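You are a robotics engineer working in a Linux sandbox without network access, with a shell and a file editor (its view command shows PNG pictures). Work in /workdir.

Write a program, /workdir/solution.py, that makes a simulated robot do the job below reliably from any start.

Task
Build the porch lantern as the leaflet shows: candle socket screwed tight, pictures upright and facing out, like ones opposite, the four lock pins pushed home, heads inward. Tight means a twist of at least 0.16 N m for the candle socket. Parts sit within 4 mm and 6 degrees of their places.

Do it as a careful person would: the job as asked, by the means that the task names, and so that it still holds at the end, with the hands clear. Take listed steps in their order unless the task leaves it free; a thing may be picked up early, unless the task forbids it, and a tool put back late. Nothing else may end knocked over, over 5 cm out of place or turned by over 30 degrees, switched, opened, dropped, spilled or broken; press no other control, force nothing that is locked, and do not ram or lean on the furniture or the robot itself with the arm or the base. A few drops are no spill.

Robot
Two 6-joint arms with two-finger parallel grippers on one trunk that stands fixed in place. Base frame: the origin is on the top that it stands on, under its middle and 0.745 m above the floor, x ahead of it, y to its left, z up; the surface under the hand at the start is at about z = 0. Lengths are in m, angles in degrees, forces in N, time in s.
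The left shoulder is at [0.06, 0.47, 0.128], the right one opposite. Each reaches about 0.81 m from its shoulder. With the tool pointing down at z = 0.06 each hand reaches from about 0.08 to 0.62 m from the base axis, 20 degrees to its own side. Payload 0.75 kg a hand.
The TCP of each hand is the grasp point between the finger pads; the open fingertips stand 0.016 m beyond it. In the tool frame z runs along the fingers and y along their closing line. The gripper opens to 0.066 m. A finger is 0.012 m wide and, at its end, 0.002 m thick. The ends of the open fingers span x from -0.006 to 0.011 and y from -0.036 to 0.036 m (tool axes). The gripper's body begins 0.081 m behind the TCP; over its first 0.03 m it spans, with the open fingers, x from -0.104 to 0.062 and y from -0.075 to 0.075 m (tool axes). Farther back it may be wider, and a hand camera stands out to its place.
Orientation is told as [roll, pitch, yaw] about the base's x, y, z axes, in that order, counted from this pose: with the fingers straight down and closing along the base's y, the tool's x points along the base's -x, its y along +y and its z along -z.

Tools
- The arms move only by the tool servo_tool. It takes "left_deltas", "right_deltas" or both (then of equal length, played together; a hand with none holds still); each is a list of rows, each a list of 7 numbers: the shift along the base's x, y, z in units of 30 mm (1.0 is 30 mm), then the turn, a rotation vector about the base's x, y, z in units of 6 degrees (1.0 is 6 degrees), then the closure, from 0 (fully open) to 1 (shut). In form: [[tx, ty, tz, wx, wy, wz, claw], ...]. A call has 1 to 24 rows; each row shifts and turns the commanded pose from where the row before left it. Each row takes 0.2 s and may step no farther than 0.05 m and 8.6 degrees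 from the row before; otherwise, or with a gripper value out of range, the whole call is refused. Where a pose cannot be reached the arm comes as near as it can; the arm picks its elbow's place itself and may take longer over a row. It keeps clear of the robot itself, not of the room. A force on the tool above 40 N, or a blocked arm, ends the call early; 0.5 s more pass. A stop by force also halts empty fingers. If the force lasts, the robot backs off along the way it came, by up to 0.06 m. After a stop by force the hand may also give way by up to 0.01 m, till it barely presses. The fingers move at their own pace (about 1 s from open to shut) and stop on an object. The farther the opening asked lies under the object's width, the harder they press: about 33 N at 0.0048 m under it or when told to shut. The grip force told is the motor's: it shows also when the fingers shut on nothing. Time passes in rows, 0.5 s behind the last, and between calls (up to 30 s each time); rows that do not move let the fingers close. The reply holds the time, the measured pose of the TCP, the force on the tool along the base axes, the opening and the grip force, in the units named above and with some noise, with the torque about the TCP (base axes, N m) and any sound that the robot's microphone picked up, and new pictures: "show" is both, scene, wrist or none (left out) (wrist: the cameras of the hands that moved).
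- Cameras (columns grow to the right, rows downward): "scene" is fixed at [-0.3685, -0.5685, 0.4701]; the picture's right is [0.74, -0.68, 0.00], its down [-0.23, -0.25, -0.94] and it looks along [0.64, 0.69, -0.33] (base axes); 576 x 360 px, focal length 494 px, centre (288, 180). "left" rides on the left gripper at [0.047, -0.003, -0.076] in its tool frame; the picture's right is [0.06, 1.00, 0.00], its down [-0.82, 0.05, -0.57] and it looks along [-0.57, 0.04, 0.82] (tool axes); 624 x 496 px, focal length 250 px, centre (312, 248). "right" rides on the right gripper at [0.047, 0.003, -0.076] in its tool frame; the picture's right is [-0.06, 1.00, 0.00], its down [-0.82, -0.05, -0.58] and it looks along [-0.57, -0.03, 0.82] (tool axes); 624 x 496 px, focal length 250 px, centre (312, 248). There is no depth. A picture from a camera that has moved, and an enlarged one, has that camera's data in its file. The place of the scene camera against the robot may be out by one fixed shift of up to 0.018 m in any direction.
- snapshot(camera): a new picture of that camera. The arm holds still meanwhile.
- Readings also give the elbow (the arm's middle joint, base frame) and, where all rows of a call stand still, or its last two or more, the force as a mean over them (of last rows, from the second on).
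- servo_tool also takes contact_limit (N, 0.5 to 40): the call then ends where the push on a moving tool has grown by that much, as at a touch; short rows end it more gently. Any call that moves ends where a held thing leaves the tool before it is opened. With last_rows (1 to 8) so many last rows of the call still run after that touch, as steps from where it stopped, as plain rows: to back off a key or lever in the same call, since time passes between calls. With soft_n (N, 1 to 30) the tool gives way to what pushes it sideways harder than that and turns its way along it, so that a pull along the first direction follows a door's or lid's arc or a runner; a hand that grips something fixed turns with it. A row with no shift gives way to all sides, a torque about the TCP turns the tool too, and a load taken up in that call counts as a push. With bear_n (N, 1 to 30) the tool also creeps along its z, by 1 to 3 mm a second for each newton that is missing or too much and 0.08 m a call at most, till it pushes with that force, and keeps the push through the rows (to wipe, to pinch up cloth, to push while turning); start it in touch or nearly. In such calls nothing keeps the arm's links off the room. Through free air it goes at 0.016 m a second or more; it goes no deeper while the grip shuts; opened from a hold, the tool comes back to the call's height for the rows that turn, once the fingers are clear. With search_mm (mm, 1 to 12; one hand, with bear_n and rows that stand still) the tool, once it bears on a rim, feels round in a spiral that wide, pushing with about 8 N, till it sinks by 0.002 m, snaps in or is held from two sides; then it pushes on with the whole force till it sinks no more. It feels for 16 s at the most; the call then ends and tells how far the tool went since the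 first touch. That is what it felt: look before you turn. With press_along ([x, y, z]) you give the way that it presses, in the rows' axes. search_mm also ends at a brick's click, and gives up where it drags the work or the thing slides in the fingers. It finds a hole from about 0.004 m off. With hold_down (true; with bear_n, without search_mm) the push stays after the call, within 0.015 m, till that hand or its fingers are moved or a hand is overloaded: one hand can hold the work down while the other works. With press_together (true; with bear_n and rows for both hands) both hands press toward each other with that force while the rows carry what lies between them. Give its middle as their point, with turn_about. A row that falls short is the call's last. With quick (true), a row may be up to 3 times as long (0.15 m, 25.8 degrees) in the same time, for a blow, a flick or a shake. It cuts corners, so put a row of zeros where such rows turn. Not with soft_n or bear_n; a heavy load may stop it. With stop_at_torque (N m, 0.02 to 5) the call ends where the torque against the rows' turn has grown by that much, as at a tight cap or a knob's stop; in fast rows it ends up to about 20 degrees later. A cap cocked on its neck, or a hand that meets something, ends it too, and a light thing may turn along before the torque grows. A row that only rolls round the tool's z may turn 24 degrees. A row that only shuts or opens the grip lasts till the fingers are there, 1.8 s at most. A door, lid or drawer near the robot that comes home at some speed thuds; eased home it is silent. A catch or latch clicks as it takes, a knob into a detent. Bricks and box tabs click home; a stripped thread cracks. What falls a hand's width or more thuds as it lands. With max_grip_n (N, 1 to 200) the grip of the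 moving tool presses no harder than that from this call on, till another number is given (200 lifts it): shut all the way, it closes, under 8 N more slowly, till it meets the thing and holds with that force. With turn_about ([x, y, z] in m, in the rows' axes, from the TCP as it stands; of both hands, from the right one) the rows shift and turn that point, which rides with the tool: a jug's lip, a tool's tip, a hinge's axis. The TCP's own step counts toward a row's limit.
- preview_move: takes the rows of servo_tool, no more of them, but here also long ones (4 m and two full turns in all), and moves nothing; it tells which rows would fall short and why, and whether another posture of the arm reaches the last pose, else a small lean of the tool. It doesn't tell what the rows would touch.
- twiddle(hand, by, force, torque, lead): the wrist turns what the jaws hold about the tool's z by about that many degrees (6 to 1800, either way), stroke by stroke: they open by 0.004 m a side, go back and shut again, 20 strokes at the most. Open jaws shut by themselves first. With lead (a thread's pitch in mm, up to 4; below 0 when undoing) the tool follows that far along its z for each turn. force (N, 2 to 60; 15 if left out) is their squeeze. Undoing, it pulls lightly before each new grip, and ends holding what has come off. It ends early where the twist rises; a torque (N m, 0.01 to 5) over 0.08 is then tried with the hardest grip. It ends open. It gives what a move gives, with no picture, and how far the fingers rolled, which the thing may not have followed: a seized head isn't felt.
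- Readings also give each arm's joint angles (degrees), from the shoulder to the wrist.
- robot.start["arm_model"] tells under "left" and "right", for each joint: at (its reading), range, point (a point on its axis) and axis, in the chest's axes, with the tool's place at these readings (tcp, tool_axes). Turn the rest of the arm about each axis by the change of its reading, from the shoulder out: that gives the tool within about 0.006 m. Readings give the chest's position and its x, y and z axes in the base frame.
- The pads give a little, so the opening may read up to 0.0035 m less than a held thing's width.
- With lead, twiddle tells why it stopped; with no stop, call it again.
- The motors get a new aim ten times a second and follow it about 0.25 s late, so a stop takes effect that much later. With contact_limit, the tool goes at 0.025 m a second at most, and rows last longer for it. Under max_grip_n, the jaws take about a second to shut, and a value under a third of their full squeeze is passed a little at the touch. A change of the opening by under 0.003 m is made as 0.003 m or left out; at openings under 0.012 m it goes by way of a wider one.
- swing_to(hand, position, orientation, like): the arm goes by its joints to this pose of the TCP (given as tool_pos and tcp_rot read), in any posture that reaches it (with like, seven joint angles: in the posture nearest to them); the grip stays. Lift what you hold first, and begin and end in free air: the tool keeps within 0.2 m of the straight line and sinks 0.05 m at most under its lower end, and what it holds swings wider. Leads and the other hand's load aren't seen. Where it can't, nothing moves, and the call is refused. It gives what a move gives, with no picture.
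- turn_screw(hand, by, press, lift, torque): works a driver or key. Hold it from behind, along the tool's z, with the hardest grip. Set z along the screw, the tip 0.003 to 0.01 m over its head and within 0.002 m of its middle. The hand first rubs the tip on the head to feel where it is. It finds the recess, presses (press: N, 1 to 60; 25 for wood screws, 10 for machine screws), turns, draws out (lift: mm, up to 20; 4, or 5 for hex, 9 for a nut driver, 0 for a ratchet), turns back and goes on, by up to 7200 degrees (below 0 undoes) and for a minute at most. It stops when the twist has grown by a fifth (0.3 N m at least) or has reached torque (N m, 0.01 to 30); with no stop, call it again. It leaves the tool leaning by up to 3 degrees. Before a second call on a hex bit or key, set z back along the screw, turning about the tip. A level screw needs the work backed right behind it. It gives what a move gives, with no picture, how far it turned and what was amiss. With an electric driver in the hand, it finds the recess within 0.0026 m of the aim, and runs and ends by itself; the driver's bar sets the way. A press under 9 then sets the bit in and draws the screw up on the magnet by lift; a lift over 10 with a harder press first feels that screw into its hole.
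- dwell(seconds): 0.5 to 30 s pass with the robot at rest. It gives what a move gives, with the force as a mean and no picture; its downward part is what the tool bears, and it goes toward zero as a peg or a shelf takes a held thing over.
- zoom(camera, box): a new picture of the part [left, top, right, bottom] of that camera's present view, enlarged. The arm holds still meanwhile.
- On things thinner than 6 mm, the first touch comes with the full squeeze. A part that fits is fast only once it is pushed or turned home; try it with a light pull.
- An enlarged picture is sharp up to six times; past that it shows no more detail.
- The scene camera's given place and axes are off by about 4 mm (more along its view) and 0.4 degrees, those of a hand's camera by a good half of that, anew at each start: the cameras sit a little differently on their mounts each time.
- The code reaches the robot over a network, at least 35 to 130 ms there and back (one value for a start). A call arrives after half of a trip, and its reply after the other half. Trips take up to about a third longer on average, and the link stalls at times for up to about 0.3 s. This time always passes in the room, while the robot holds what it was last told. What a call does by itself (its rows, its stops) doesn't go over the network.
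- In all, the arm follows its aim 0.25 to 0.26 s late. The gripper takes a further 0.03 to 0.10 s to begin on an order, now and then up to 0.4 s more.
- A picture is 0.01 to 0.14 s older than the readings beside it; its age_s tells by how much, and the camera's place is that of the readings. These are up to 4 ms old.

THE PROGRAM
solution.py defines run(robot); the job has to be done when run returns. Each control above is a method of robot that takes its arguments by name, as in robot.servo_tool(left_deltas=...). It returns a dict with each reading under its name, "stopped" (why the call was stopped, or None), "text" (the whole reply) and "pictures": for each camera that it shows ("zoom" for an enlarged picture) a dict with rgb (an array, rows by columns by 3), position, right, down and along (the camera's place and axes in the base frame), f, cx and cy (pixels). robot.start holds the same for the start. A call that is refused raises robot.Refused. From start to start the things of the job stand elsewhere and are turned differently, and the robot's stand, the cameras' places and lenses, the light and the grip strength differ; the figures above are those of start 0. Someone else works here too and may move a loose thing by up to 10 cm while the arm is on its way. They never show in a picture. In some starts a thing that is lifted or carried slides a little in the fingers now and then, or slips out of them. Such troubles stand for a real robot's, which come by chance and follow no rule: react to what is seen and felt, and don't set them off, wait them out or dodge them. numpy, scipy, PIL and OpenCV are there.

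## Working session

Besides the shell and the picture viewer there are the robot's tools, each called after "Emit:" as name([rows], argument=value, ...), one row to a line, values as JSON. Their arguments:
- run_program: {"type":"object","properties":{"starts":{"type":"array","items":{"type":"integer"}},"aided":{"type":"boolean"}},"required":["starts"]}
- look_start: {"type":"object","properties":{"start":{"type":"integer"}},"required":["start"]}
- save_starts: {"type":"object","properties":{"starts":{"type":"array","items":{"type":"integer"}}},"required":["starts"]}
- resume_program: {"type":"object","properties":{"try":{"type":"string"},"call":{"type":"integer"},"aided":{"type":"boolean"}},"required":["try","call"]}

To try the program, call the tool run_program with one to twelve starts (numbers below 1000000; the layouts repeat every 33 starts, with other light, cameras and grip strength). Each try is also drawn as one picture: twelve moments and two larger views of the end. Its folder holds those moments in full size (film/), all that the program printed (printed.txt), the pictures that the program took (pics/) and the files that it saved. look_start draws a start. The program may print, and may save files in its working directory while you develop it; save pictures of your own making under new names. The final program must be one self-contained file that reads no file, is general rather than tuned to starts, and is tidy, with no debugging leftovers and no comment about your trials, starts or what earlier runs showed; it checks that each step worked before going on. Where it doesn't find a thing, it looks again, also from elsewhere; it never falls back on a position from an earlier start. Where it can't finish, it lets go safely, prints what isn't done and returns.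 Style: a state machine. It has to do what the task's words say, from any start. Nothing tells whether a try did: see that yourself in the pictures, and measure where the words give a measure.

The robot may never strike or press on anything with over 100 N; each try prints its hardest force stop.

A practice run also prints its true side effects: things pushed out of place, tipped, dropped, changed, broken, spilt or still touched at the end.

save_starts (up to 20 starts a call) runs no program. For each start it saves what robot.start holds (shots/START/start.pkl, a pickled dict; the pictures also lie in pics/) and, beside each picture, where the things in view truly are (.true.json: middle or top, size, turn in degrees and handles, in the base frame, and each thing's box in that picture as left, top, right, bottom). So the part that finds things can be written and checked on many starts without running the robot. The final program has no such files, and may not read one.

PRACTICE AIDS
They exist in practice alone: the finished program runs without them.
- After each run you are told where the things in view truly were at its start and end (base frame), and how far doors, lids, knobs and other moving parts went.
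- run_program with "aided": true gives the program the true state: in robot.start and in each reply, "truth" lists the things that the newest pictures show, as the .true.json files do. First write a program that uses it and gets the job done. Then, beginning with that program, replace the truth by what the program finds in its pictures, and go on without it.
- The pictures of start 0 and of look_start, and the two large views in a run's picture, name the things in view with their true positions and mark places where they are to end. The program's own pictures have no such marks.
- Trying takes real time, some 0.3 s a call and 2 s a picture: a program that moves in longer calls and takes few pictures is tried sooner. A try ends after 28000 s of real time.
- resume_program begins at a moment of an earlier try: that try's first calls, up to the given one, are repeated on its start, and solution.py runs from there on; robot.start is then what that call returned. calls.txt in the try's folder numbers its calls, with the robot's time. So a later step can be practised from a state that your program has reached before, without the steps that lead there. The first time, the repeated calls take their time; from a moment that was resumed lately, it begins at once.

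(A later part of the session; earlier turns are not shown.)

```bash
cd /workdir; cat src/i_grips.py
```

```text
# ---------------------------------------------------------------- grips and seats

PINCH = np.array([2.5, 0, 10]) * MM
LOOSE, SPARE = 8 * MM, 14 * MM
GRIPPED = spread([1.5, 0.9, 1.5], [1, 1.5, 1])
SLIDING = spread([4, 1.2, 4], [2, 5, 2])
LEANS = (0, 8, 16, 24, 32, 40, 48, 56, -8, -16, -24, -32, -40)
SQUARE = (0, 90, 180, 270)
ROUND = tuple(range(0, 360, 30))


class Grip:
    """The tool's pose in a part's frame when the fingers pinch a point of it.

    A grip over a part's corners is wider by up to its `skew`, and only serves to bring the part elsewhere.
    """

    def __init__(self, point, heading, lean, width, cost=0.0, pinch=PINCH, skew=0):
        rotation = tool_rotation(heading * DEG, lean * DEG)
        self.pose = pose(np.array(point) * MM - rotation @ pinch, rotation)
        self.lean, self.width, self.skew = lean, width * MM, skew * MM
        self.loose, self.wide = (min(self.width + self.skew + spare, WIDEST) for spare in (LOOSE, SPARE))
        self.cost = cost + 0.6 * (lean / 60) ** 2 + 0.25 * (lean < 0)

    def suits(self, shape):
        points = apply(inverse(self.pose), shape.skin)
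        return PALM.distance(points).min() > 6 * MM and all(
            FINGER.distance(apply(inverse(finger), points)).min() > MM
            for finger in finger_poses(self.loose))


def low_point(lean, gap):
    """Height of the pinch at which the finger tips keep a gap over the ground."""
    return gap + 6 * (np.cos(lean * DEG) + abs(np.sin(lean * DEG)))


def all_grips():
    grips = {
        BASE: [Grip((0, 0, BASE_TOP + low_point(lean, 1.5)), heading, lean, 8) for heading in ROUND for lean in LEANS],
        SOCKET: [Grip((0, 0, 23), heading, lean, 42, pinch=PINCH * (0, 0, 1))
                 for heading in ROUND for lean in LEANS + (64, 72)],
        CANDLE: [Grip((0, 0, 41), heading, lean, 34) for heading in ROUND for lean in LEANS + (68, 80, 92)],
        POST: [Grip((0, 0, height), heading, lean, 22, cost) for heading in SQUARE for lean in LEANS + (64,)
               for height, cost in ((126, 0), (105, 0.1), (80, 0.2))],
        PANEL: [Grip((x, 0, PANEL_HEIGHT - 7), heading, lean, 5, abs(x) / 90) for heading in (0, 180)
                for lean in LEANS + (64, 72, 80, -48, -56) for x in (0, -17, 17, -34, 34)],
        FRAME: [Grip((0, 0, low_point(lean, 2.5)), heading, lean, 24) for heading in (0, 180) for lean in LEANS],
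        PIN: [Grip((x, 0, low_point(lean, 3.5)), heading, lean, 12, cost) for heading in (0, 180)
              for lean in LEANS for x, cost in ((-7.5, 0), (-10.5, 0.4))],
    }
    grips[POST] += [Grip(rot_z(heading * DEG) @ (-2, 0, height), heading, lean, 22, 0.3) for heading in SQUARE
                    for lean in (76, 90, 106) for height in (120, 80)]
    grips[PIN] += [Grip((-6.9, 0, low_point(lean, 7.5)), heading, lean, 14, 0.3)
                   for heading in (90, 270) for lean in LEANS]
    grips[PANEL] += [Grip((side * 47, 0, height), 90 + side * 90, lean, 5, 0.2) for side in (-1, 1)
                     for height in (130, 100, 65) for lean in (30, 45, 60, 75, 90)]
    grips[PIN] += [Grip((-6.9, 0, low_point(lean, 7.5)), heading + askew, lean, 12, 1.2, skew=7)
                   for heading in SQUARE for askew in (-28, 28) for lean in LEANS[::2]]
    return {shape: [grip for grip in found if grip.suits(shape)] for shape, found in grips.items()}


GRIPS = all_grips()


def take_in_hand(body, arm, grip):
    """Notes that the fingers hold a part; their pads centre and square it, but let it slide between them."""
    pads = grip.pose @ pose(PINCH)
    offset = difference(arm.pose() @ pose(PINCH), body.pose() @ pads) * (1, 0, 1, 0, 1, 0)
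    axes = adjoint(pads)
    body.put(arm.tool, arm.pose() @ pose(PINCH) @ small_pose(offset) @ inverse(pads),
             *(axes @ covariance @ axes.T for covariance in (GRIPPED, SLIDING)))
    arm.held, arm.grip, body.twins = body, grip, []


class Seat:
    """A place for a part: its pose on a parent, and the way in.

    The part first touches `depth` before it is home. Each pair holds a point of the part, a mate,
    and the point of the mate that the first one has to meet there.
    """

    def __init__(self, parent, local, depth=0, pairs=(), play=1.0, way=-UP, lead_in=0):
        self.parent, self.local, self.way, self.body = parent, local, np.array(way, float), None
        self.depth, self.play, self.lead_in = depth * MM, play * MM, lead_in * MM
        self.keys = np.array([key for key, _, _ in pairs], float).reshape(-1, 3) * MM
        self.mates = [mate for _, mate, _ in pairs]
        self.marks = np.array([mark for _, _, mark in pairs], float).reshape(-1, 3) * MM

    def home(self):
        return self.local if self.parent is None else self.parent.pose() @ self.local

    def targets(self):
        return np.array([apply(mate.pose(), mark) for mate, mark in zip(self.mates, self.marks)])

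    def entry(self, gap):
        """The part's pose a gap before the first touch, in line with its mates as they stand."""
        where = self.home() @ pose(-self.way * self.depth)
        if self.mates:
            targets = apply(inverse(where), self.targets())
            keys, spans = self.keys - self.keys.mean(0), targets - targets.mean(0)
            twist = rot_z(np.arctan2(np.cross(keys, spans)[:, 2].sum(), (keys * spans).sum() + 1e-9))
            where = where @ pose(targets.mean(0) - twist @ self.keys.mean(0), twist)
        return where @ pose(-self.way * gap)

    def waiting(self):
        """The part's pose while it is lined up, clear of everything."""
        if self.way[2]:
            return self.entry(self.lead_in + HOVER)
        return raised(self.entry(HOVER / 2), HOVER / 2)

    def path(self, gap):
        """Like `entry`, but past the first touch it leads over to the home pose."""
        if gap >= 0 or not self.depth:
            return self.entry(gap)
        return blend(self.entry(0), self.home(), -gap / self.depth)

    def across(self):
        return np.eye(3) - np.outer(self.way, self.way)

    def heading(self):
        return self.home()[:3, :3] @ self.way

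    def shortfall(self, body):
        """How far a part still has to go along the way in."""
        return (self.home() - body.pose())[:3, 3] @ self.heading()

    def depth_doubt(self, body):
        """The standard deviation of the shortfall."""
        return np.sqrt(self.way @ body.world.doubt(self.parent, body)[:3, :3] @ self.way)

    def doubt(self, body):
        """The standard deviation of the sideways miss where it is largest, as a vector along that miss."""
        worst = np.zeros(3)
        for key, mate in zip(self.keys, self.mates):
            rows = self.across() @ adjoint(pose(-key))[:3]
            values, axes = np.linalg.eigh(rows @ body.world.doubt(mate, body) @ rows.T)
            worst = max(worst, axes[:, -1] * np.sqrt(values[-1]), key=norm)
        return body.pose()[:3, :3] @ worst


def turned(angle, position):
    return pose(rotation=rot_z(angle * DEG)) @ pose(np.array(position) * MM)


def socket_seats(base):
    return [Seat(base, turned(yaw, (0, 0, BASE_TOP)), STUD_TOP - BASE_TOP,
                 [((0, 0, 0), base, (0, 0, STUD_TOP))], 0.8) for yaw in ROUND]


def candle_seats(socket):
    return [Seat(socket, turned(yaw, (0, 0, SOCKET_FLOOR)), SOCKET_HEIGHT - SOCKET_FLOOR,
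                 [((0, 0, 0), socket, (0, 0, SOCKET_HEIGHT))], 1.2) for yaw in ROUND]


def post_seat(base, corner):
    return Seat(base, turned(90 * corner, (-PITCH, -PITCH, BASE_TOP)), POST_FOOT,
                [((0, 0, -POST_FOOT), base, (*CORNERS[corner], BASE_TOP))], 1.0)


def panel_seat(base, posts, side):
    pairs = [((-PANEL_HALF_WIDTH, 0, 0), posts[side], (7, 0, POST_BODY)),
             ((PANEL_HALF_WIDTH, 0, 0), posts[(side + 1) % 4], (0, 7, POST_BODY))]
    return Seat(base, turned(90 * side, (0, -PITCH, BASE_TOP)), POST_BODY, pairs, 0.6,
                lead_in=POST_TOP - POST_BODY)


def frame_seat(base, posts, quarter):
    pairs = [((*corner, 0), posts[(index + quarter) % 4], (0, 0, POST_TOP))
             for index, corner in enumerate(CORNERS)]
    return Seat(base, turned(90 * quarter, (0, 0, BASE_TOP + POST_BODY)), POST_TOP - POST_BODY, pairs, 1.0)


def pin_seat(post):
    floor = POST_BODY + FRAME_THICKNESS
    return Seat(post, turned(180, (-6, 0, floor)), 26, [((26, 0, 3), post, (6, 0, floor + 3.6))], 0.7,
                (1, 0, 0))


# ---------------------------------------------------------------- choosing the way to move a part

HOVER = 16 * MM
STANDOFF = 25 * MM
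SHORT_STOPS = {PANEL: np.arange(0, 60, 8) * MM, PIN: np.array([0, 12, 17]) * MM}
HAND_GAP = 25 * MM
RELAY_COST = 0.6
FAILURE_COST = 2.0
PINCHED = 25.8 * MM
EASY_REACH = 0.56
LONGEST_DRAG = 0.11
FEWEST_GRIPS = 8


class Pinch(Grip):
    """A grip on the head of a started pin and on the far side of its tenon."""

    def __init__(self, heading, lean, out):
        super().__init__((out / MM / 2 - 0.9, 0, low_point(lean, 8.5)), heading, lean, (PINCHED + out) / MM)


class Move:
    """One arm's share in bringing a part on: its grip, and the seat where it lets go.

    The hand opens `short` before the part is home, or once the hand of the move `then` has it.
    """

    def __init__(self, body, arm, grip, seat=None, short=0.0, then=None):
        self.body, self.arm, self.grip, self.seat = body, arm, grip, seat
        self.short, self.then = short, then


def strain(arm, tools):
    """Cost of reaching a series of tool poses; infinite where one is out of reach."""
    tools = np.array(tools)
    least = arm.room(arm.joints_for(tools)).min(0)
    cost = 2 * np.maximum(0, 1 - least / (14 * DEG)) ** 2 + norm(tools[0][..., :3, 3] - arm.nominal[:3, 3], axis=-1)
    return np.where(least > 0.5 * DEG, cost, np.inf)[()]


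def crowding(room, stations):
    """Cost of the narrowest gap round the hand at a series of tool poses, each with its opening."""
    least = FAR
    for tool, opening in stations:
        least = min(least, room.clearance(room.arm.joints_for(tool), opening))
        if least < 2.5 * MM:
            return np.inf
    return max(0, 1 - least / (12 * MM))


def drawn_back(tool, distance=STANDOFF):
    return tool @ pose(-UP * distance)


def take_cost(room, grip, where, lift):
    """Cost of gripping a part at a pose and lifting it."""
    tool, opening = where @ grip.pose, grip.wide
    cost = strain(room.arm, [tool, drawn_back(tool), raised(tool, lift)])
    return cost + crowding(room, [(tool, opening), (drawn_back(tool), opening)]) if cost < np.inf else cost


def cheapest(options):
    return min(options, key=lambda option: option[0])


def nearest_arm(arms, point):
    return min(arms, key=lambda arm: norm(arm.nominal[:3, 3] - point))


def hand_gap(first, second):
    """The room between two hands on one part."""
    hands = [[(grip.pose @ finger, FINGER) for finger in finger_poses(grip.wide)] + [(grip.pose, PALM)]
             for grip in (first, second)]
    return min(shape.distance(apply(inverse(where) @ frame, other.skin)).min()
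               for (where, shape), (frame, other) in itertools.product(*hands))


class Planner:
    """Finds the chain of grips that brings one of some like parts into one of some seats.

    A hold is an arm with a grip. Tall parts change holds in the air, the others on the table.
    After failures, some noise on the costs makes the next try a different one.
    """

    def __init__(self, world, bodies, seats, noise=0.0):
        self.world, self.bodies, self.seats, self.shape = world, bodies, seats, bodies[0].shape
        self.holds, self.noise = list(itertools.product(world.arms, GRIPS[self.shape])), noise
        self.awkwardness = np.array([grip.cost for _, grip in self.holds]) + noise * RANDOM.random(len(self.holds))
        self.rooms = {(arm, body): Room(arm, [body, *world.arms], slack=7 * MM)
                      for arm in world.arms for body in bodies}
        self.in_air = self.shape in (POST, PANEL)
        self.shorts = SHORT_STOPS.get(self.shape, np.zeros(1))

    def leave_cost(self, arm, grip, seat, shorts, via):
        """Cost of moving a part from a pose into its seat, and how early the hand best lets go."""
        home, opening, best = seat.home(), grip.loose, (np.inf, 0.0)
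        if seat.parent and (grip.skew or self.shape is SOCKET and grip.lean):
            return best
        effort = strain(arm, [via @ grip.pose, home @ grip.pose, drawn_back(home @ grip.pose)])
        for short in shorts:
            cost, tool = effort + short / (30 * MM), home @ pose(-seat.way * short) @ grip.pose
            if cost < best[0]:
                cost += crowding(self.rooms[arm, self.bodies[0]], [
                    (tool, opening), (tool, grip.width), (drawn_back(tool), opening), (via @ grip.pose, opening)])
                best = min(best, (cost, short))
        return best

    def beginning(self, arm, grip):
        """The cheapest way to get a part into a hold: its cost and the part."""
        for holder in self.world.arms:
            if holder.held:
                return 0.0 if holder is arm and holder.grip is grip else np.inf, holder.held
        return cheapest((take_cost(self.rooms[arm, body], grip, body.pose(), body.sunk + HOVER)
                         + FAILURE_COST * body.failures[arm, grip], body) for body in self.bodies)

    def endings(self, seat):
        """For each hold the cost of going on into a seat, how early the hand lets go, and the seat."""
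        shorts, waiting = self.shorts, seat.waiting()
        if self.shape is PIN and not (seat.parent and self.finish(seat, shorts[-1])):
            shorts = shorts[:1]
        return [(*self.leave_cost(arm, grip, seat, shorts, waiting), seat) for arm, grip in self.holds]

    def finish(self, seat, out):
        """The best move for a part that stands some way out of its seat, or None."""
        out = max(out, 0)
        body, where, options = self.bodies[0], seat.home() @ pose(-seat.way * out), [(np.inf, None)]
        for (arm, grip), awkwardness in zip(self.holds, self.awkwardness):
            cost = take_cost(self.rooms[arm, body], grip, where, 0.0) + awkwardness \
                + FAILURE_COST * body.failures[arm, grip]
            if cost < cheapest(options)[0]:
                more, short = self.leave_cost(arm, grip, seat, self.shorts[self.shorts < max(out - LOOSE, MM)], where)
                options.append((cost + more, Move(body, arm, grip, seat, short)))
        for arm, heading, lean in itertools.product(self.world.arms, (90, 270), LEANS) if self.shape is PIN else ():
            grip = Pinch(heading, lean, out)
            cost = take_cost(self.rooms[arm, body], grip, where, 0.0) + grip.cost + self.noise * RANDOM.random()
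            options.append((cost, Move(body, arm, grip, seat)))
        return cheapest(options)[1]

    def relay_places(self):
        """Poses of the part at which it can change holds."""
        if self.in_air:
            turns = [rot_z(yaw * DEG) @ rot_y(tilt * DEG) for yaw in range(0, 360, 15) for tilt in (0, 25, -25, 50, -50)]
            return np.array([pose(spot - rotation @ self.shape.centre, rotation) for rotation in turns
                             for spot in lattice((0.18, 0.26, 0.34), (-0.12, 0, 0.12), (0.17, 0.24, 0.31))])
        spots = free_spots(self.rooms[self.world.arms[0], self.bodies[0]], self.shape.radius)
        return np.array([pose(spot, rot_z(yaw * DEG)) for spot in spots for yaw in ROUND]).reshape(-1, 4, 4)

    def relay_costs(self, places):
        """The cost of each hold at each place, and the least cost of changing from each hold to each."""
        reach = np.array([strain(arm, [places @ grip.pose, drawn_back(places @ grip.pose, 2 * STANDOFF)])
                          for arm, grip in self.holds], np.float32)
        reach += 0.3 * (1 - places[:, 2, 2])
        changes = np.array([(reach[:, row < np.inf] + row[row < np.inf]).min(1, initial=np.inf) for row in reach])
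        if self.in_air:
            sides = np.array([arm.side for arm, _ in self.holds])
            changes[sides[:, None] == sides] = np.inf
            for point, least in (((0, 0, 0.01), 0.055), ((0, 0, -0.12), 0.2)):
                points = np.array([apply(grip.pose, point) for _, grip in self.holds])
                changes[norm(points[:, None] - points, axis=2) < least] = np.inf
        return reach, changes / 2 + RELAY_COST

    def relay_fits(self, body, where, giving, taking):
        """Whether both holds have room at a place."""
        if not self.in_air:
            return sum(take_cost(self.rooms[arm, body], grip, where, HOVER) for arm, grip in (giving, taking)) < 3.5
        (giver, first), (taker, second) = giving, taking
        joints = giver.joints_for(where @ first.pose)
        if self.rooms[giver, body].clearance(joints, first.width, (self.shape, inverse(first.pose))) < 22 * MM:
            return False
        room = Room(taker, [body, *self.world.arms], giver.solids(joints, first.width))
        return all(room.clearance(taker.joints_for(drawn_back(where @ second.pose, back)),
                                  second.wide) > 18 * MM for back in (0, 2 * STANDOFF))

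    def relay_place(self, body, places, reach, first, second):
        """A place with room for the change between two holds, or None."""
        giving, taking = self.holds[first], self.holds[second]
        if self.in_air and hand_gap(giving[1], taking[1]) < HAND_GAP:
            return None
        costs = reach[first] + reach[second]
        ranked = np.argsort(costs)[:min((costs < np.inf).sum(), 150)]
        tried = np.unique((np.linspace(0, 1, 14) ** 2 * (len(ranked) - 1)).astype(int))
        return next((place for place in places[ranked[tried]] if self.relay_fits(body, place, giving, taking)), None)

    def relayed_chain(self, costs, starts):
        """The cheapest chain whose changes of hold all have a place: its holds, its cost and those places."""
        places, found = self.relay_places(), {}
        reach, changes = self.relay_costs(places)
        costs = costs.copy()
        costs[2:, 2:] = changes + self.awkwardness
        for _ in range(600):
            chain, cost = cheapest_chain(costs)
            holds = [node - 2 for node in chain[1:-1]]
            for pair in zip(holds, holds[1:]):
                if pair not in found:
                    found[pair] = self.relay_place(starts[holds[0]][1], places, reach, *pair)
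                if found[pair] is None:
                    costs[pair[0] + 2, pair[1] + 2] = np.inf
                    break
            else:
                return cost, holds, found
        return np.inf, [], found

    def best(self):
        """The cost of the best chain, and its first move; None if there is none."""
        starts = [self.beginning(*hold) for hold in self.holds]
        ends = [cheapest(options) for options in zip(*map(self.endings, self.seats))]
        costs = np.full((len(self.holds) + 2,) * 2, np.inf)
        costs[0, 2:] = [start[0] for start in starts] + self.awkwardness
        costs[2:, 1] = [end[0] for end in ends]
        chain, cost = cheapest_chain(costs)
        holds, places = [node - 2 for node in chain[1:-1]], {}
        if cost > costs[0].min() + costs[:, 1].min() + RELAY_COST + 0.4:
            cost, holds, places = cheapest([(cost, holds, places), self.relayed_chain(costs, starts)])
        if not holds:
            return cost, None
        body, (_, short, seat) = starts[holds[0]][1], ends[holds[0]]
        if len(holds) == 1:
            return cost, Move(body, *self.holds[holds[0]], seat, short)
        then = Move(body, *self.holds[holds[1]]) if self.in_air else None
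        return cost, Move(body, *self.holds[holds[0]], Seat(None, places[holds[0], holds[1]]), then=then)


def free_spots(room, radius):
    """Places on the table with room for a thing of some size."""
    low = room.cloud[room.cloud[:, 2] < 0.2, :2]
    return [spot for spot in lattice(np.arange(0.12, 0.5, 0.04), np.arange(-0.28, 0.5, 0.04), [0])
            if norm(low - spot[:2], axis=1).min() > radius + 0.03]


def set_down(arm):
    """Lowers what a hand holds to a free place on the table, as nearly upright as may be."""
    body, room = arm.held, Room(arm)
    spots = sorted(free_spots(room, min(body.shape.radius, 0.06)), key=lambda spot: norm(spot - body.middle()))
    for tilt, spot, yaw in itertools.product((0, 45, -45, 90, -90), spots, ROUND):
        rotation = rot_z(yaw * DEG) @ rot_x(tilt * DEG)
        height = HOVER - (body.shape.corners @ rotation[2]).min()
        joints = arm.joints_for(pose(spot + UP * height, rotation) @ inverse(body.local))
        if arm.room(joints) > 5 * DEG and room.clearance(joints, load=(body.shape, body.local)) > TRAVEL_MARGIN:
            travel(arm, joints)
            arm.shift(-UP * (body.corners()[:, 2].min() + MM))
            return
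    raise StepFailed(f'there is no place to set the {body.name} down')


def building_place(world, base, movable):
    """The pose, near the base's own, at which the arms reach all its corners; small things may have to make way."""
    shoulders = np.array([arm.nominal[:2, 3] for arm in world.arms])
    solids = world.solids([base, *world.arms])
    clouds = [apply(where, shape.skin) for where, shape, _ in solids]
    small = np.array([owner in movable for _, _, owner in solids])

    def gaps(shift):
        back = inverse(pose(shift) @ base.pose())
        return np.array([LANTERN.distance(apply(back, cloud)).min() for cloud in clouds])

    def farness(shift):
        corners = apply(pose(shift) @ base.pose(), rectangle(PITCH, PITCH, 0) * MM)[:, None, :2]
        reaches = norm(corners - shoulders, axis=2)
        return max(reaches.min(1).max(), EASY_REACH) + 0.4 * max(reaches[:, 0].max() - EASY_REACH - 0.04, 0) \
            + 0.15 * norm(shift)
    heights = np.array([cloud[:, 2].max() for cloud in clouds])
    needed = np.minimum(gaps(np.zeros(3)) - 2 * MM, np.clip(heights / 3, 18 * MM, 60 * MM))
    best = (farness(np.zeros(3)) - 20 * MM, np.zeros(3))
    for shift in lattice(*[np.arange(-LONGEST_DRAG, LONGEST_DRAG, 0.01)] * 2, [0]):
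        if 0.02 < norm(shift) < LONGEST_DRAG and farness(shift) < best[0]:
            barring = (gaps(shift) < needed) | (np.min([gaps(shift * k / 4) for k in (1, 2, 3)], 0) < 12 * MM)
            if not barring[~small].any():
                best = cheapest([best, (farness(shift) + 12 * MM * barring.sum(), shift)])
    return pose(best[1]) @ base.pose()


def plan_clearing(world, body, future, used_up):
    """A move that takes a small part from where future solids would hit it or shut it in; else None."""
    rooms = [Room(arm, [body, *used_up, *world.arms], future, 7 * MM) for arm in world.arms]

    def gap(where):
        return min(shape.distance(apply(inverse(frame) @ where, body.shape.skin)).min() for frame, shape in future)

    def suits(where, count):
        costs = (take_cost(room, grip, where, HOVER) for room in rooms for grip in GRIPS[body.shape])
        return gap(where) > 10 * MM and len(list(itertools.islice(filter(np.isfinite, costs), count))) == count
    if gap(body.pose()) > 0.15 or suits(body.pose(), FEWEST_GRIPS):
        return None
    spots = free_spots(Room(world.arms[0], [body, *world.arms]), body.shape.radius + 0.02)
    spots.sort(key=lambda spot: abs(norm(spot - nearest_arm(world.arms, body.middle()).nominal[:3, 3]) - 0.42)
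               - min(gap(pose(spot)), 0.14))
    places = (pose(spot, rot_z(yaw * DEG)) for spot in spots for yaw in (0, 60, 120, 180, 240, 300))
    roomy = (place for place in places if suits(place, 2 * FEWEST_GRIPS))
    seats = [Seat(None, place) for place in itertools.islice(roomy, 6)]
    return Planner(world, [body], seats).best()[1] if seats else None


def plan_move(world, bodies, seats, noise):
    """The next move for some like parts; far seats come first, since filled near ones bar the way."""
    groups = [seats]
    if bodies[0].shape in (POST, PIN):
        arm = nearest_arm(world.arms, np.mean([seat.home()[:3, 3] for seat in seats], 0) + bodies[0].middle())
        groups = [[seat] for seat in sorted(seats, key=lambda seat: -norm((seat.home() - arm.nominal)[:3, 3]))]
    moves = (Planner(world, bodies, group, noise).best()[1] for group in groups)
    return next(filter(None, moves), None)
```

```bash
cd /workdir; sed -n 1,330p src/z_job.py
```

```text
# ---------------------------------------------------------------- the job

TIGHT = 0.29
TIGHT_WHEN_SLIPPING = 0.23
HOME = 2.5 * MM
NEARLY_HOME = 3.5 * MM
JAMMING = {PANEL: 7.0, SOCKET: 7.0}
MOST_SETBACKS = 8
MOST_ROUNDS = 150
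MOST_WINDING = 8 * 360 * DEG
PLAYS = {SOCKET: spread([0.3, 0.3, 1.5], 0.5), CANDLE: spread([0.5, 0.5, 2], [0.7, 0.7, 5]),
         POST: spread(0.3, [0.5, 0.5, 1.5]), PANEL: spread(0.6, 0.5), FRAME: spread(0.8, 0.4),
         PIN: spread([2, 0.4, 0.4], 3)}
JOSTLED = spread([1, 1, 0.05], [0.05, 0.05, 0.6])


class Job:
    """The state machine. Each state is a method that returns the next state.

    `choose` settles what comes next. A part goes by `approach`, `grasp`, `carry`, `align`, `insert`,
    `press`, `release` and `verify`. A state whose check fails leads to `recover`.
    """

    def __init__(self, robot):
        self.world = World()
        self.link = Link(robot, self.world)
        self.left, self.right = (Arm(self.world, self.link, name) for name in ('left', 'right'))
        self.eyes = Eyes(self.world, self.link)
        add = self.world.add
        self.base, self.frame = add('base', BASE), add('frame', FRAME)
        self.socket, self.candle = add('socket', SOCKET), add('candle', CANDLE)
        self.holder, self.rack = add('post holder', POST_HOLDER), add('panel holder', PANEL_HOLDER)
        self.leaflet = add('leaflet', LEAFLET)
        self.posts = [add('post', POST) for _ in range(4)]
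        self.panels = [add('panel', UNREAD_PANEL) for _ in range(4)]
        self.pins = [add('pin', PIN) for _ in range(4)]
        self.parts = [self.socket, self.candle, *self.posts, *self.panels, self.frame, *self.pins]
        self.post_seats = [post_seat(self.base, corner) for corner in range(4)]
        self.panel_seats, self.frame_seats, self.pin_seats = [], [], []
        self.state, self.move, self.passed, self.finds = 'calibrate', None, set(), []
        self.rounds, self.setbacks, self.wound, self.tries = 0, 0, 0.0, collections.Counter()

    def run(self):
        while self.state:
            try:
                self.state = getattr(self, self.state)()
            except (StepFailed, ValueError) as failure:
                print(f'{self.state}: {failure}')
                self.setbacks += 1
                self.state = 'recover' if self.setbacks < MOST_SETBACKS else 'give_up'

    # ------------------------------------------------------------ helpers

    def other(self, arm):
        return self.right if arm is self.left else self.left

    def park(self, arm):
        joints = np.array([-25 * arm.side, -42, 108, 0, 80, 0]) * DEG
        if norm(joints - arm.joints) > 0.1:
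            travel(arm, joints)

    def free_arm(self, point):
        """The empty hand that is nearest to a point, with the other one out of its way."""
        arm = nearest_arm([arm for arm in self.world.arms if not arm.held], point)
        if not self.other(arm).held:
            self.park(self.other(arm))
        return arm

    def noise(self):
        return min(0.5 * self.setbacks, 2)

    def back_off(self, arm, opening):
        """Opens the fingers and draws the hand back."""
        arm.held = None
        arm.set_opening(min(opening, WIDEST))
        arm.shift(-arm.pose()[:3, 2] * STANDOFF, 6 * MM)

    # ------------------------------------------------------------ getting to know the table

    def calibrate(self):
        """Finds the base and learns from it how the arms truly stand."""
        self.world.floor, self.world.area[1, 0] = TALLEST, 0.52
        self.base.known = False
        for arm in self.world.arms:
            arm.doubt_calibration()
        self.park(self.right)
        for _ in range(8):
            if not self.base.known:
                self.eyes.scan(self.left, [self.base], np.array([0.34, 0.08, 0]))
        if not self.base.known:
            raise StepFailed('the base was not found')
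        album = self.eyes.calibrate(self.left, self.base, 6)
        self.park(self.left)
        album += self.eyes.calibrate(self.right, self.base, 6)
        self.eyes.recalibrate(self.base, album)
        self.passed.add('calibrate')
        return 'survey'

    def survey(self):
        """Looks over the table till every thing is found, first round where a lost one was last."""
        wanted = [body for body in self.world.bodies if not body.known and body is not self.rack]
        if 'survey' in self.passed:
            wanted = [body for body in wanted if body is not self.leaflet]
        self.finds += [body for body in wanted if body not in self.finds
                       and (body.shape in (PIN, FRAME) or body.last_place is not None)]
        self.eyes.times_seen[:] = 0
        for view, side in enumerate([-1] * 3 + [1] * 4 + [-1, -1, 1, 1] * 3):
            missing = [body for body in wanted if not body.known]
            if not missing:
                break
            self.world.floor = min(max(2 * body.shape.half[2] for body in missing) + 0.06, TALLEST)
            focus = missing[0].last_place if view < 5 else None
            rails = [panel.middle() for panel in self.panels if panel.known]
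            if rails and not self.rack.known and view % 3:
                focus = rails[0]
            self.eyes.scan(self.free_arm(np.array([0.3, side, 0]) if focus is None else focus), missing, focus)
            self.fill_holders()
        self.passed.add('survey')
        self.world.floor, self.world.area = 0.0, WORK_AREA
        missing = [body for body in wanted if not body.known and body is not self.leaflet]
        if missing:
            raise StepFailed(f'the {missing[0].name} was not found')
        return 'choose'

    def study_finds(self):
        """Looks at a new find from close by, since a small thing and the turn of a square one are easily mistaken."""
        body, lines = self.finds.pop(), []
        arm = self.free_arm(body.middle())
        self.passed.discard(body)
        for _ in range(4 if body.known else 0):
            self.eyes.aim(arm, body.corners(), [body], unlike=lines, steep=0.65)
            lines.append(self.eyes.line_of_sight(arm.camera, body.corners()))
            if body in self.eyes.look(arm.camera, [body], margin=0.03):
                if not (body.twins and self.eyes.orient(body)) and (len(lines) > 1 or tilt_of(body.pose()) < 3 * DEG):
                    break
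            elif len(lines) > 1 and self.setbacks < 3:
                body.lose()
                raise StepFailed(f'what seemed to be the {body.name} is none')
        return 'choose'

    def seek(self):
        """Looks for a thing that the pictures no longer show where it was, with the hands kept high."""
        body = min(self.doubted(), key=lambda one: one.parent is not None)
        body.agreement = TRUSTED
        if body.parent is None and body in self.parts:
            body.lose()
        elif body.parent is None:
            self.world.floor = TALLEST
            for arm in self.world.arms:
                self.park(arm)
            if not self.eyes.relocate(self.free_arm(body.middle()), body) and (body.load() or body is self.base):
                body.miss()
                raise StepFailed(f'the {body.name} was not found again')
        else:
            self.find_again(body)
        return 'choose'

    def find_again(self, body):
        """Looks for a part in its holder or seat, where it seemed to be and then where it was laid."""
        for body.local in (body.local, body.laid):
            body.loosen(body.slack)
            if self.examine(body, self.free_arm(body.middle()), 2):
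                if body.seat and body is not self.socket:
                    body.fast = body.seat.shortfall(body) < NEARLY_HOME
                return
        body.lose()

    def doubted(self):
        return [body for body in self.world.bodies if body.known and body.agreement < DOUBTED
                and body not in (self.left.held, self.right.held)]

    def fill_holders(self):
        """A found holder tells where its posts are, and the panels where their holder is."""
        if self.holder.known and 'posts' not in self.passed:
            self.passed.add('posts')
            for post, place in zip(self.posts, POST_PLACES):
                post.put(self.holder, self.holder.pose() @ pose(place * MM), IN_HOLDER / 4, IN_HOLDER)
                post.sunk = POST_FOOT * MM
                post.doubt_among(QUARTERS)
        if all(panel.known for panel in self.panels) and not self.rack.known:
            self.place_rack(np.array([apply(panel.pose(), UP * PANEL_HEIGHT * MM) for panel in self.panels]))

    def place_rack(self, rails):
        """Sets the panels' holder under their top rails; a rail that is out of line is sought anew."""
        across = np.linalg.svd(rails[:, :2] - rails[:, :2].mean(0))[2][0]
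        normals = np.array([panel.pose()[:2, 1] for panel in self.panels])
        normal = np.sign(normals @ across) @ normals
        where = pose(rails.mean(0) * (1, 1, 0), rot_z(np.arctan2(-normal[0], normal[1])))
        tops = np.array(sorted(apply(inverse(where), rails)[:, :2] / MM, key=lambda top: top[1]))
        if np.abs(tops - np.c_[np.zeros(4), RACK_SLOTS]).max() > 18:
            self.panels[norm(rails - np.median(rails, axis=0), axis=1).argmax()].known = False
            return
        self.rack.put(None, where, spread([7, 5, 0.3], [0.1, 0.1, 2.5]), SHOVED)
        for panel, slot, top in zip(self.panels, RACK_SLOTS, tops):
            lean = np.clip((slot - top[1]) / PANEL_HEIGHT, -3 * DEG, 3 * DEG)
            panel.put(self.rack, where @ pose(np.array([0, slot, RACK_FLOOR]) * MM, rot_x(lean)), IN_RACK)
            panel.sunk = 18 * MM

    def study_posts(self):
        """Looks at the posts' heads from three sides for their grooves and holes."""
        posts, arm, lines = self.holder.load(), self.free_arm(self.holder.middle()), []
        for _ in range(3):
            heads = np.vstack([apply(post.pose(), box(12, 12, 110, POST_TOP) * MM) for post in posts])
            self.eyes.aim(arm, heads, posts, (0.16, 0.26), lines, steep=0.65)
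            self.eyes.look(arm.camera, [self.holder, *posts], heads)
            for post in posts:
                self.eyes.orient(post)
            lines.append(self.eyes.line_of_sight(arm.camera, heads))
        if not all(post.votes.any() for post in posts):
            raise StepFailed('the grooves of the posts were not made out')
        return 'choose'

    def study_panels(self):
        """Reads the panels' pictures, and settles their sides by the way the frame is best put on."""
        for attempt in range(12):
            unread = [panel for panel in self.panels if not panel.kind]
            if not unread:
                break
            panel = unread[attempt % len(unread)]
            likely = next((other.pose()[:3, 1] for other in self.panels if other.kind), panel.middle())
            turned_away = (panel.pose()[:3, 1] @ likely < 0) != (attempt % 3 == 2)
            where, arm = panel.pose() @ pose(rotation=rot_z(np.pi * turned_away)), self.free_arm(panel.middle())
            self.eyes.aim(arm, apply(where, OVER_MOTIF[::7]), distances=(0.2, 0.34), steep=0.85, front=-where[:3, 1])
            self.eyes.look(arm.camera, [self.rack, *unread], np.vstack([panel.corners() for panel in self.panels]))
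            for panel in unread:
                self.eyes.identify(panel)
        kinds = collections.Counter(panel.kind for panel in self.panels)
        if kinds['maple'] != 2 or kinds['pine'] != 2:
            for panel in self.panels:
                if kinds[panel.kind] > 2:
                    panel.kind, panel.shape = None, UNREAD_PANEL
            raise StepFailed('the pictures on the panels were not made out')
        posts = [seat.body for seat in self.post_seats]
        quarter = min((0, 1), key=lambda first: Planner(
            self.world, [self.frame], [frame_seat(self.base, posts, first + half) for half in (0, 2)]).best()[0])
        self.frame_seats = [frame_seat(self.base, posts, quarter + half) for half in (0, 2)]
        self.panel_seats = [panel_seat(self.base, posts, (quarter + side) % 4) for side in range(4)]
        self.pin_seats = [pin_seat(post) for post in posts]
        return 'choose'

    # ------------------------------------------------------------ settling what comes next

    def next_step(self):
        """The parts and the seats of the first step of the leaflet that is not done."""
        maples, pines = ([panel for panel in self.panels if panel.kind in (kind, None)] for kind in ('maple', 'pine'))
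        steps = [([self.socket], socket_seats(self.base)), ([self.candle], candle_seats(self.socket)),
                 (self.posts, self.post_seats), (maples, self.panel_seats[::2]), (pines, self.panel_seats[1::2]),
                 ([self.frame], self.frame_seats), (self.pins, self.pin_seats)]
        for parts, seats in steps:
            bodies = [body for body in parts if not body.seat]
            if bodies:
                return bodies, [seat for seat in seats if not seat.body]
        return [], []

    def room_making_move(self):
        """A move that clears the place where the lantern is to stand, or draws a far base there."""
        small = [self.socket, self.candle, *self.pins]
        for body in (*small, self.base):
            if body in self.passed or body.seat or self.tries[body] == 3 or self.socket.seat and body not in self.pins:
                continue
            self.tries[body] += 1
            goal = self.base.pose() if self.socket.seat else \
                building_place(self.world, self.base, small if body in small else [])
            future = [(blend(self.base.pose(), goal, share), BASE) for share in (0.5, 1)]
            if body in self.pins:
                move = plan_clearing(self.world, body, future + [(goal, LANTERN)], self.parts[:-4])
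            elif np.allclose(goal, self.base.pose()):
                move = None
            elif body in small:
                move = plan_clearing(self.world, body, future, [])
            else:
                move = Planner(self.world, [body], [Seat(None, goal)]).best()[1]
            if move:
                return move
            self.passed.add(body)
        return None

    def choose(self):
        """Settles which part comes next, and with which hand and grip."""
        self.rounds += 1
        if self.rounds > MOST_ROUNDS:
            return 'give_up'
        if 'calibrate' not in self.passed:
            return 'calibrate'
        self.world.floor = 0.0
        if self.doubted():
            return 'seek'
        if 'survey' not in self.passed or not all(body.known for body in (self.base, self.holder, *self.parts)):
            return 'survey'
        if self.finds:
            return 'study_finds'
        bodies, seats = self.next_step()
        started = [body for body in self.parts if body.seat and not body.fast]
        held = [arm.held for arm in self.world.arms if arm.held]
        self.move = None if held or started else self.room_making_move()
        if self.move:
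            return 'approach'
        if started:
            seat = started[0].seat
            self.move = Planner(self.world, started[:1], [seat], self.noise()).finish(seat, seat.shortfall(started[0]))
        elif not bodies:
            return 'inspect'
        elif bodies[0].shape is POST and not all(post.votes.any() for post in self.holder.load()):
            return 'study_posts'
        elif bodies[0] in self.panels and not self.panel_seats:
            return 'study_panels'
        else:
            strays = [] if held else [body for body in bodies if body.last_place is not None]
            self.move = strays and plan_move(self.world, strays, seats, self.noise()) \
                or plan_move(self.world, held or bodies, seats, self.noise())
        if not self.move:
            for body in started or bodies:
                body.agreement = 0.0
            raise StepFailed(f'no grip brings the {(started or bodies)[0].name} to its place')
        return 'carry' if held else 'approach'

    # ------------------------------------------------------------ taking a part

    def approach(self):
        """Brings the open hand to the part, and looks at it twice on the way."""
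        body, arm, grip = self.move.body, self.move.arm, self.move.grip
        if self.other(arm).held is not body:
            self.park(self.other(arm))
        arm.set_opening(grip.wide)
        for back in (70 * MM, STANDOFF):
            before = body.pose()
            joints = arm.joints_for(drawn_back(before @ grip.pose, back))
            if back > STANDOFF and Room(arm).clearance(joints) < 10 * MM:
                continue
            travel(arm, joints)
```

```bash
cd /workdir; sed -n 330,660p src/z_job.py
```

```text
            travel(arm, joints)
            if not any(body in self.eyes.look(arm.camera, [body], margin=margin) for margin in (0.025, 0.08)):
                body.miss()
                raise StepFailed(f'the {body.name} is not where it was')
            if body.twins and self.eyes.orient(body) or norm(difference(before, body.pose())[:3]) > 12 * MM:
                raise StepFailed(f'the {body.name} does not stand as planned')
        return 'pinch' if isinstance(grip, Pinch) else 'grasp'

    def reach_in(self):
        """Moves the open fingers round the part."""
        arm, goal = self.move.arm, self.move.body.pose() @ self.move.grip.pose
        if arm.advance(goal, apply(goal, [PINCH]), goal[:3, 2], 3.5 * MM, patience=12 * MM, most=12) > 3 * MM:
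            arm.shift(-goal[:3, 2] * STANDOFF)
            raise StepFailed(f'the fingers did not get round the {self.move.body.name}')

    def grasp(self):
        """Closes the fingers on the part and takes it from where it is."""
        body, arm, grip = self.move.body, self.move.arm, self.move.grip
        body.failures[arm, grip] += 1
        self.reach_in()
        arm.set_opening(0)
        if not -3 * MM < arm.opening - grip.width < grip.skew + 0.6 * MM:
            self.back_off(arm, grip.wide)
            raise StepFailed(f'the fingers did not close on the {body.name}')
        giver = self.other(arm)
        body.origin = (body.parent, body.local, body.sunk, body.slack) if body.sunk else None
        take_in_hand(body, arm, grip)
        if body is self.base:
            return 'drag'
        if body.seat:
            return 'screw' if body is self.socket else 'press'
        if giver.held:
            self.back_off(giver, giver.grip.wide)
            self.park(giver)
            self.eyes.look(arm.camera, [body])
            return 'choose'
        self.eyes.look(arm.camera, [body])
        arm.shift((body.pose()[:3, 2] if body.sunk else UP) * (body.sunk + HOVER))
        body.sunk = 0.0
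        body.loosen(body.slack / 16)
        self.eyes.look(arm.camera, [body])
        return 'carry'

    def drag(self):
        """Slides the base over the table by its stud, with the finger tips resting on it."""
        self.move.arm.shift((self.move.seat.home() - self.base.pose())[:3, 3] * (1, 1, 0) - 1.5 * MM * UP)
        self.passed.add(self.base)
        return 'release'

    def carry(self):
        """Takes the part to just before its seat, or to where the other hand is to take it."""
        body, arm, seat = self.move.body, self.move.arm, self.move.seat
        self.park(self.other(arm))
        travel(arm, arm.joints_for((seat.home() if self.move.then else seat.waiting()) @ inverse(body.local)))
        body.loosen(body.slack / 36)
        if not self.move.then:
            return 'align' if seat.mates else 'press'
        for camera in (arm.camera, self.eyes.scene):
            self.eyes.look(camera, [body])
        self.move = self.move.then
        return 'approach'

    # ------------------------------------------------------------ putting it in

    def tool_goal(self, gap):
        """The tool's pose that brings the held part to a gap before its first touch."""
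        return self.move.seat.path(gap) @ inverse(self.move.body.local)

    def sight(self, cameras):
        """Measures the held part against its mates, as a whole and where they are to meet."""
        body, seat = self.move.body, self.move.seat
        pairs = np.stack([apply(body.pose(), seat.keys), seat.targets()], axis=1)
        for camera in cameras:
            self.eyes.look(camera, [body, *seat.mates], np.vstack([body.corners(), *pairs]), 0.02)
            for pair in pairs:
                if norm(seat.doubt(body)) > 0.4 * seat.play:
                    self.eyes.look(camera, [body, *seat.mates], pair, 0.02)

    def sight_from_aside(self, limits):
        """Lets the other hand look from new sides, once for each limit that the doubt is over, in plays."""
        body, arm, seat = self.move.body, self.move.arm, self.move.seat
        for limit in limits:
            doubt, observer = seat.doubt(body), self.other(arm)
            if norm(doubt) > limit * seat.play:
                points = np.vstack([apply(body.pose(), seat.keys), seat.targets()])
                points = np.vstack([points + offset for offset in box(8, 8, -4, 12) * MM])
                future = arm.solids(arm.joints_for(self.tool_goal(self.move.short - seat.depth)))
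                self.eyes.aim(observer, points, unlike=[doubt / norm(doubt)], extra=future, steep=0.4)
                self.sight([observer.camera])
        if self.base.agreement < DOUBTED + 0.1:
            self.base.miss()
            raise StepFailed('the base is not where it was')
        if norm(seat.doubt(body)) > 3 * seat.play:
            raise StepFailed(f'the pictures do not tell where the {body.name} is')

    def align(self):
        """Measures the part against its seat, by its own hand's camera and from the side."""
        self.sight([self.move.arm.camera, self.eyes.scene])
        self.sight_from_aside((0.55, 0.55, 1.3, 1.3))
        return 'insert'

    def feed(self, gap, step, way=None, **options):
        """Moves the held part along its seat's way to a gap; gives what is left of that way."""
        body, seat, goal = self.move.body, self.move.seat, self.tool_goal(gap)
        keys = apply(goal @ body.local, seat.keys if seat.mates else [(0, 0, 0)])
        return self.move.arm.advance(goal, keys, seat.heading() if way is None else way, step,
                                     most=JAMMING.get(body.shape, np.inf), **options)

    def insert(self):
        """Starts the part in its seat, and feels whether it goes in."""
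        body, arm, seat = self.move.body, self.move.arm, self.move.seat
        if body.shape is PIN:
            self.feed(HOVER / 2, 2 * MM, -UP)
        elif seat.lead_in and self.feed(seat.lead_in - 5 * MM, 2.5 * MM) > 2.5 * MM or self.feed(10 * MM, 3 * MM) > 4 * MM:
            raise StepFailed(f'the {body.name} met something on its way in')
        self.sight([arm.camera])
        if norm(seat.doubt(body)) > seat.play:
            self.sight([self.other(arm).camera])
        self.sight_from_aside((1.5, 1.5))
        reach = min(seat.depth - self.move.short, 7 * MM)
        if reach - self.feed(-reach, 1.8 * MM, guided=reach - 3 * MM) < min(3.5 * MM, seat.depth / 4):
            raise StepFailed(f'the {body.name} did not go in')
        body.seat, seat.body = seat, body
        return 'screw' if body is self.socket else 'press'

    def press(self):
        """Moves the part on till it is home, or as near to that as the hand can go.

        A panel outside its grooves would fall over, so it is let go only if it went in freely and shows there.
        """
        body, arm, seat, short = self.move.body, self.move.arm, self.move.seat, self.move.short
        beyond = 0.0 if short else 4 * MM if seat.parent and seat.way[2] else 1.5 * MM
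        left = self.feed(short - seat.depth - beyond, 5 * MM, guided=np.inf, patience=8 * MM)
        if body.shape is PANEL:
            cameras = (arm.camera, self.other(arm).camera, self.eyes.scene)
            if left > 20 * MM or not any(body in self.eyes.look(camera, [body, *seat.mates]) for camera in cameras):
                body.unseat()
                raise StepFailed('the panel does not run in its grooves')
        return 'release'

    def pinch(self):
        """Squeezes a pin home between its head and the far side of the tenon."""
        pin, arm, grip = self.move.body, self.move.arm, self.move.grip
        self.reach_in()
        arm.close_along(grip.width + 2 * MM, PINCHED, pin.seat.heading() * (grip.width - PINCHED) / 2)
        arm.set_opening(0)
        out = arm.opening + 1.2 * MM - PINCHED
        out, doubt = (max(out, 0), 0.5) if out > -1.5 * MM else (pin.seat.shortfall(pin) / 2, 8)
        pin.put(pin.seat.parent, pin.seat.home() @ pose((-out, 0, 0)), spread([doubt, 0.5, 0.5], 2), PLAYS[PIN])
        self.back_off(arm, arm.opening + SPARE)
        return 'verify'

    def screw(self):
        """Turns the socket by one stroke, and presses on it so that the base does not turn along."""
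        arm, tight = self.move.arm, False
        self.park(self.other(arm))
        if tilt_of(arm.pose() @ inverse(self.move.grip.pose)) > 4 * DEG:
            self.wound += 90 * DEG
            return 'regrip'
        end = arm.joints[5] + Room(arm, [self.base]).free_roll(1, self.move.grip.wide)
        self.wound += max(end - arm.joints[5], 90 * DEG)
        for _ in range(6):
            arm.bear_down(9 * MM)
            if end - arm.joints[5] < 4 * DEG or not arm.roll(end - arm.joints[5], 5 * DEG, stop_at_torque=0.1):
                break
            tight = self.tighten(end)
            if tight:
                break
        self.base.loosen(spread([1, 1, 0], [0, 0, 2]))
        return 'release' if tight else 'regrip'

    def tighten(self, end):
        """Turns on in small steps while the socket resists; True once the twist is high, or stays fairly high."""
        arm, twists = self.move.arm, []
        arm.bear_down(9 * MM)
        for _ in range(int((end - arm.joints[5]) / (2 * DEG))):
            arm.roll(2 * DEG, 1.1 * DEG)
            twists.append(arm.twist())
            if twists[-1] > TIGHT or len(twists) > 7 and np.median(twists[-5:]) > TIGHT_WHEN_SLIPPING:
                return True
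            if len(twists) > 4 and max(twists[-3:]) < 0.12:
                break
        return False

    def regrip(self):
        """Lets go of the socket and turns the hand back for the next stroke."""
        arm, grip = self.move.arm, self.move.grip
        self.let_go(grip.wide)
        if self.wound > MOST_WINDING:
            self.socket.unseat()
            self.socket.sunk, self.wound = 8 * MM, 0.0
            raise StepFailed('the socket does not come tight')
        arm.roll(Room(arm, [self.base]).free_roll(-1, grip.wide), 8 * DEG)
        self.eyes.look(arm.camera, [self.socket, self.base])
        spin = yaw_of(inverse(self.socket.pose()) @ arm.pose() @ inverse(grip.pose))
        self.socket.put(self.base, self.socket.pose() @ pose(rotation=rot_z(spin)), PLAYS[SOCKET])
        return 'grasp'

    def let_go(self, opening):
        """Leaves the part in its seat or on the table."""
        body, arm, seat = self.move.body, self.move.arm, self.move.seat
        where = body.pose()
        arm.relax()
        if body.seat:
            out = max(seat.shortfall(body), 0) if body.shape in (PIN, SOCKET) else 0
            body.put(seat.parent, seat.home() @ pose(-seat.way * out), PLAYS[body.shape])
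            self.base.loosen(JOSTLED)
        else:
            resting = pose(where[:3, 3] * (1, 1, 0), rot_z(yaw_of(where)))
            body.put(None, resting, spread([1.5, 1.5, 0.3], [0.2, 0.2, 20 if arm.grip.skew else 5]), SHOVED)
        self.back_off(arm, opening)

    def release(self):
        """Lets go; how far in the part has come is then left to the pictures."""
        body, seat = self.move.body, self.move.seat
        out = max(seat.shortfall(body), 0) if body.shape is not PIN else 0
        self.let_go(self.move.grip.loose)
        if body.seat:
            body.loosen(spread(np.abs(seat.way) * (3 + out / MM / 2), 0))
        return 'verify'

    # ------------------------------------------------------------ checking

    def examine(self, body, arm, first_view=0):
        """Looks at a part, also from new places, till it is clear how it sits; False if it does not show.

        A look from above or from afar tells the height poorly, so a part that seems off is looked at again.
        """
        seen, lines, seat = False, [], body.seat
        for view in range(first_view, 4):
            if view > 1:
                self.eyes.aim(arm, body.corners(), [body], unlike=lines, steep=0.5)
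            camera = self.eyes.scene if view == 1 else arm.camera
            seen |= body in self.eyes.look(camera, [body, self.base], body.corners(), 0.03)
            lines.append(self.eyes.line_of_sight(arm.camera, body.corners()))
            if seen and (not seat or seat.depth_doubt(body) < MM):
                if not seat or view > 1 or not seat.way[2] or abs(seat.shortfall(body)) < HOME:
                    break
                body.loosen(spread([0, 0, 3], 0))
        if seat and seat.shortfall(body) < -5 * MM:
            body.put(seat.parent, seat.home(), PLAYS[body.shape])
            return False
        return seen

    def verify(self):
        """Checks that the part sits where it should; else it is pressed again, or taken out."""
        body, seat = self.move.body, self.move.body.seat
        if not self.examine(body, self.move.arm):
            body.miss()
            raise StepFailed(f'the {body.name} is not where it was left')
        if seat:
            out = seat.shortfall(body)
            if out > seat.depth - 2 * MM:
                body.unseat()
                body.sunk = max(seat.depth + seat.lead_in - out, 0) * abs(seat.way[2])
                raise StepFailed(f'the {body.name} is not in its seat')
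            body.fast = out < HOME
            if body.fast:
                self.setbacks = 0
            elif not self.move.short:
                raise StepFailed(f'the {body.name} stands {out / MM:.0f} mm out')
        return 'choose'

    def inspect(self):
        """Looks the finished lantern over, and takes the hands away."""
        arm = self.free_arm(self.base.middle())
        for pin in self.pins:
            pin.loosen(PLAYS[PIN])
        heads = np.vstack([pin.corners() for pin in self.pins])
        self.eyes.aim(arm, heads, self.pins, (0.2, 0.35), steep=0.9)
        self.eyes.look(arm.camera, [self.frame, *self.pins])
        for pin in self.pins:
            pin.fast = pin.seat.shortfall(pin) < NEARLY_HOME
        if not all(pin.fast for pin in self.pins):
            raise StepFailed('a pin has come out again')
        return 'finish'

    # ------------------------------------------------------------ when a step fails

    def recover(self):
        """Frees a held part from its seat, or the hand from a seated part, for a new try."""
        if self.move and not self.move.body.known:
            self.guess_fall(self.move.body, self.move.seat)
        for arm in self.world.arms:
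            arm.anchor()
            body, seat = arm.held, self.move and self.move.seat
            if body and (body.seat or body is self.base):
                self.let_go(arm.grip.loose)
            elif body:
                body.loosen(body.slack / 9)
                if seat and seat.mates and norm(seat.across() @ difference(seat.home(), body.pose())[:3]) < 0.03:
                    way_out = seat.depth + seat.lead_in + 12 * MM - seat.shortfall(body)
                    if way_out > -HOVER:
                        arm.shift(-seat.heading() * max(way_out, 5 * MM))
        return 'choose'

    def guess_fall(self, body, seat):
        """A part that slipped right over its holder or its seat is first sought there."""
        def over(where):
            return norm((where - body.pose())[:2, 3]) < 12 * MM
        if body.origin and over(body.origin[0].pose() @ body.origin[1]):
            holder, local, body.sunk, slack = body.origin
            body.put(holder, holder.pose() @ local, slack)
        elif seat and seat.mates and over(seat.home()):
            body.put(seat.parent, seat.home(), PLAYS[body.shape] + spread(np.abs(seat.way) * 8, 0))
            body.seat, seat.body = seat, body
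        body.agreement, self.move = 0.0, None

    def give_up(self):
        """Sets down what a hand still holds."""
        for arm in self.world.arms:
            with contextlib.suppress(StepFailed):
                if arm.held and not arm.held.seat and arm.held is not self.base:
                    set_down(arm)
            with contextlib.suppress(StepFailed):
                if arm.held:
                    self.back_off(arm, arm.grip.wide)
        return 'finish'

    def finish(self):
        for arm in self.world.arms:
            with contextlib.suppress(StepFailed):
                self.park(arm)
        undone = [body.name for body in self.parts if not body.fast]
        print('Not in place: ' + ', '.join(undone) if undone else 'The lantern is built.')
        return None


def run(robot):
    Job(robot).run()
```

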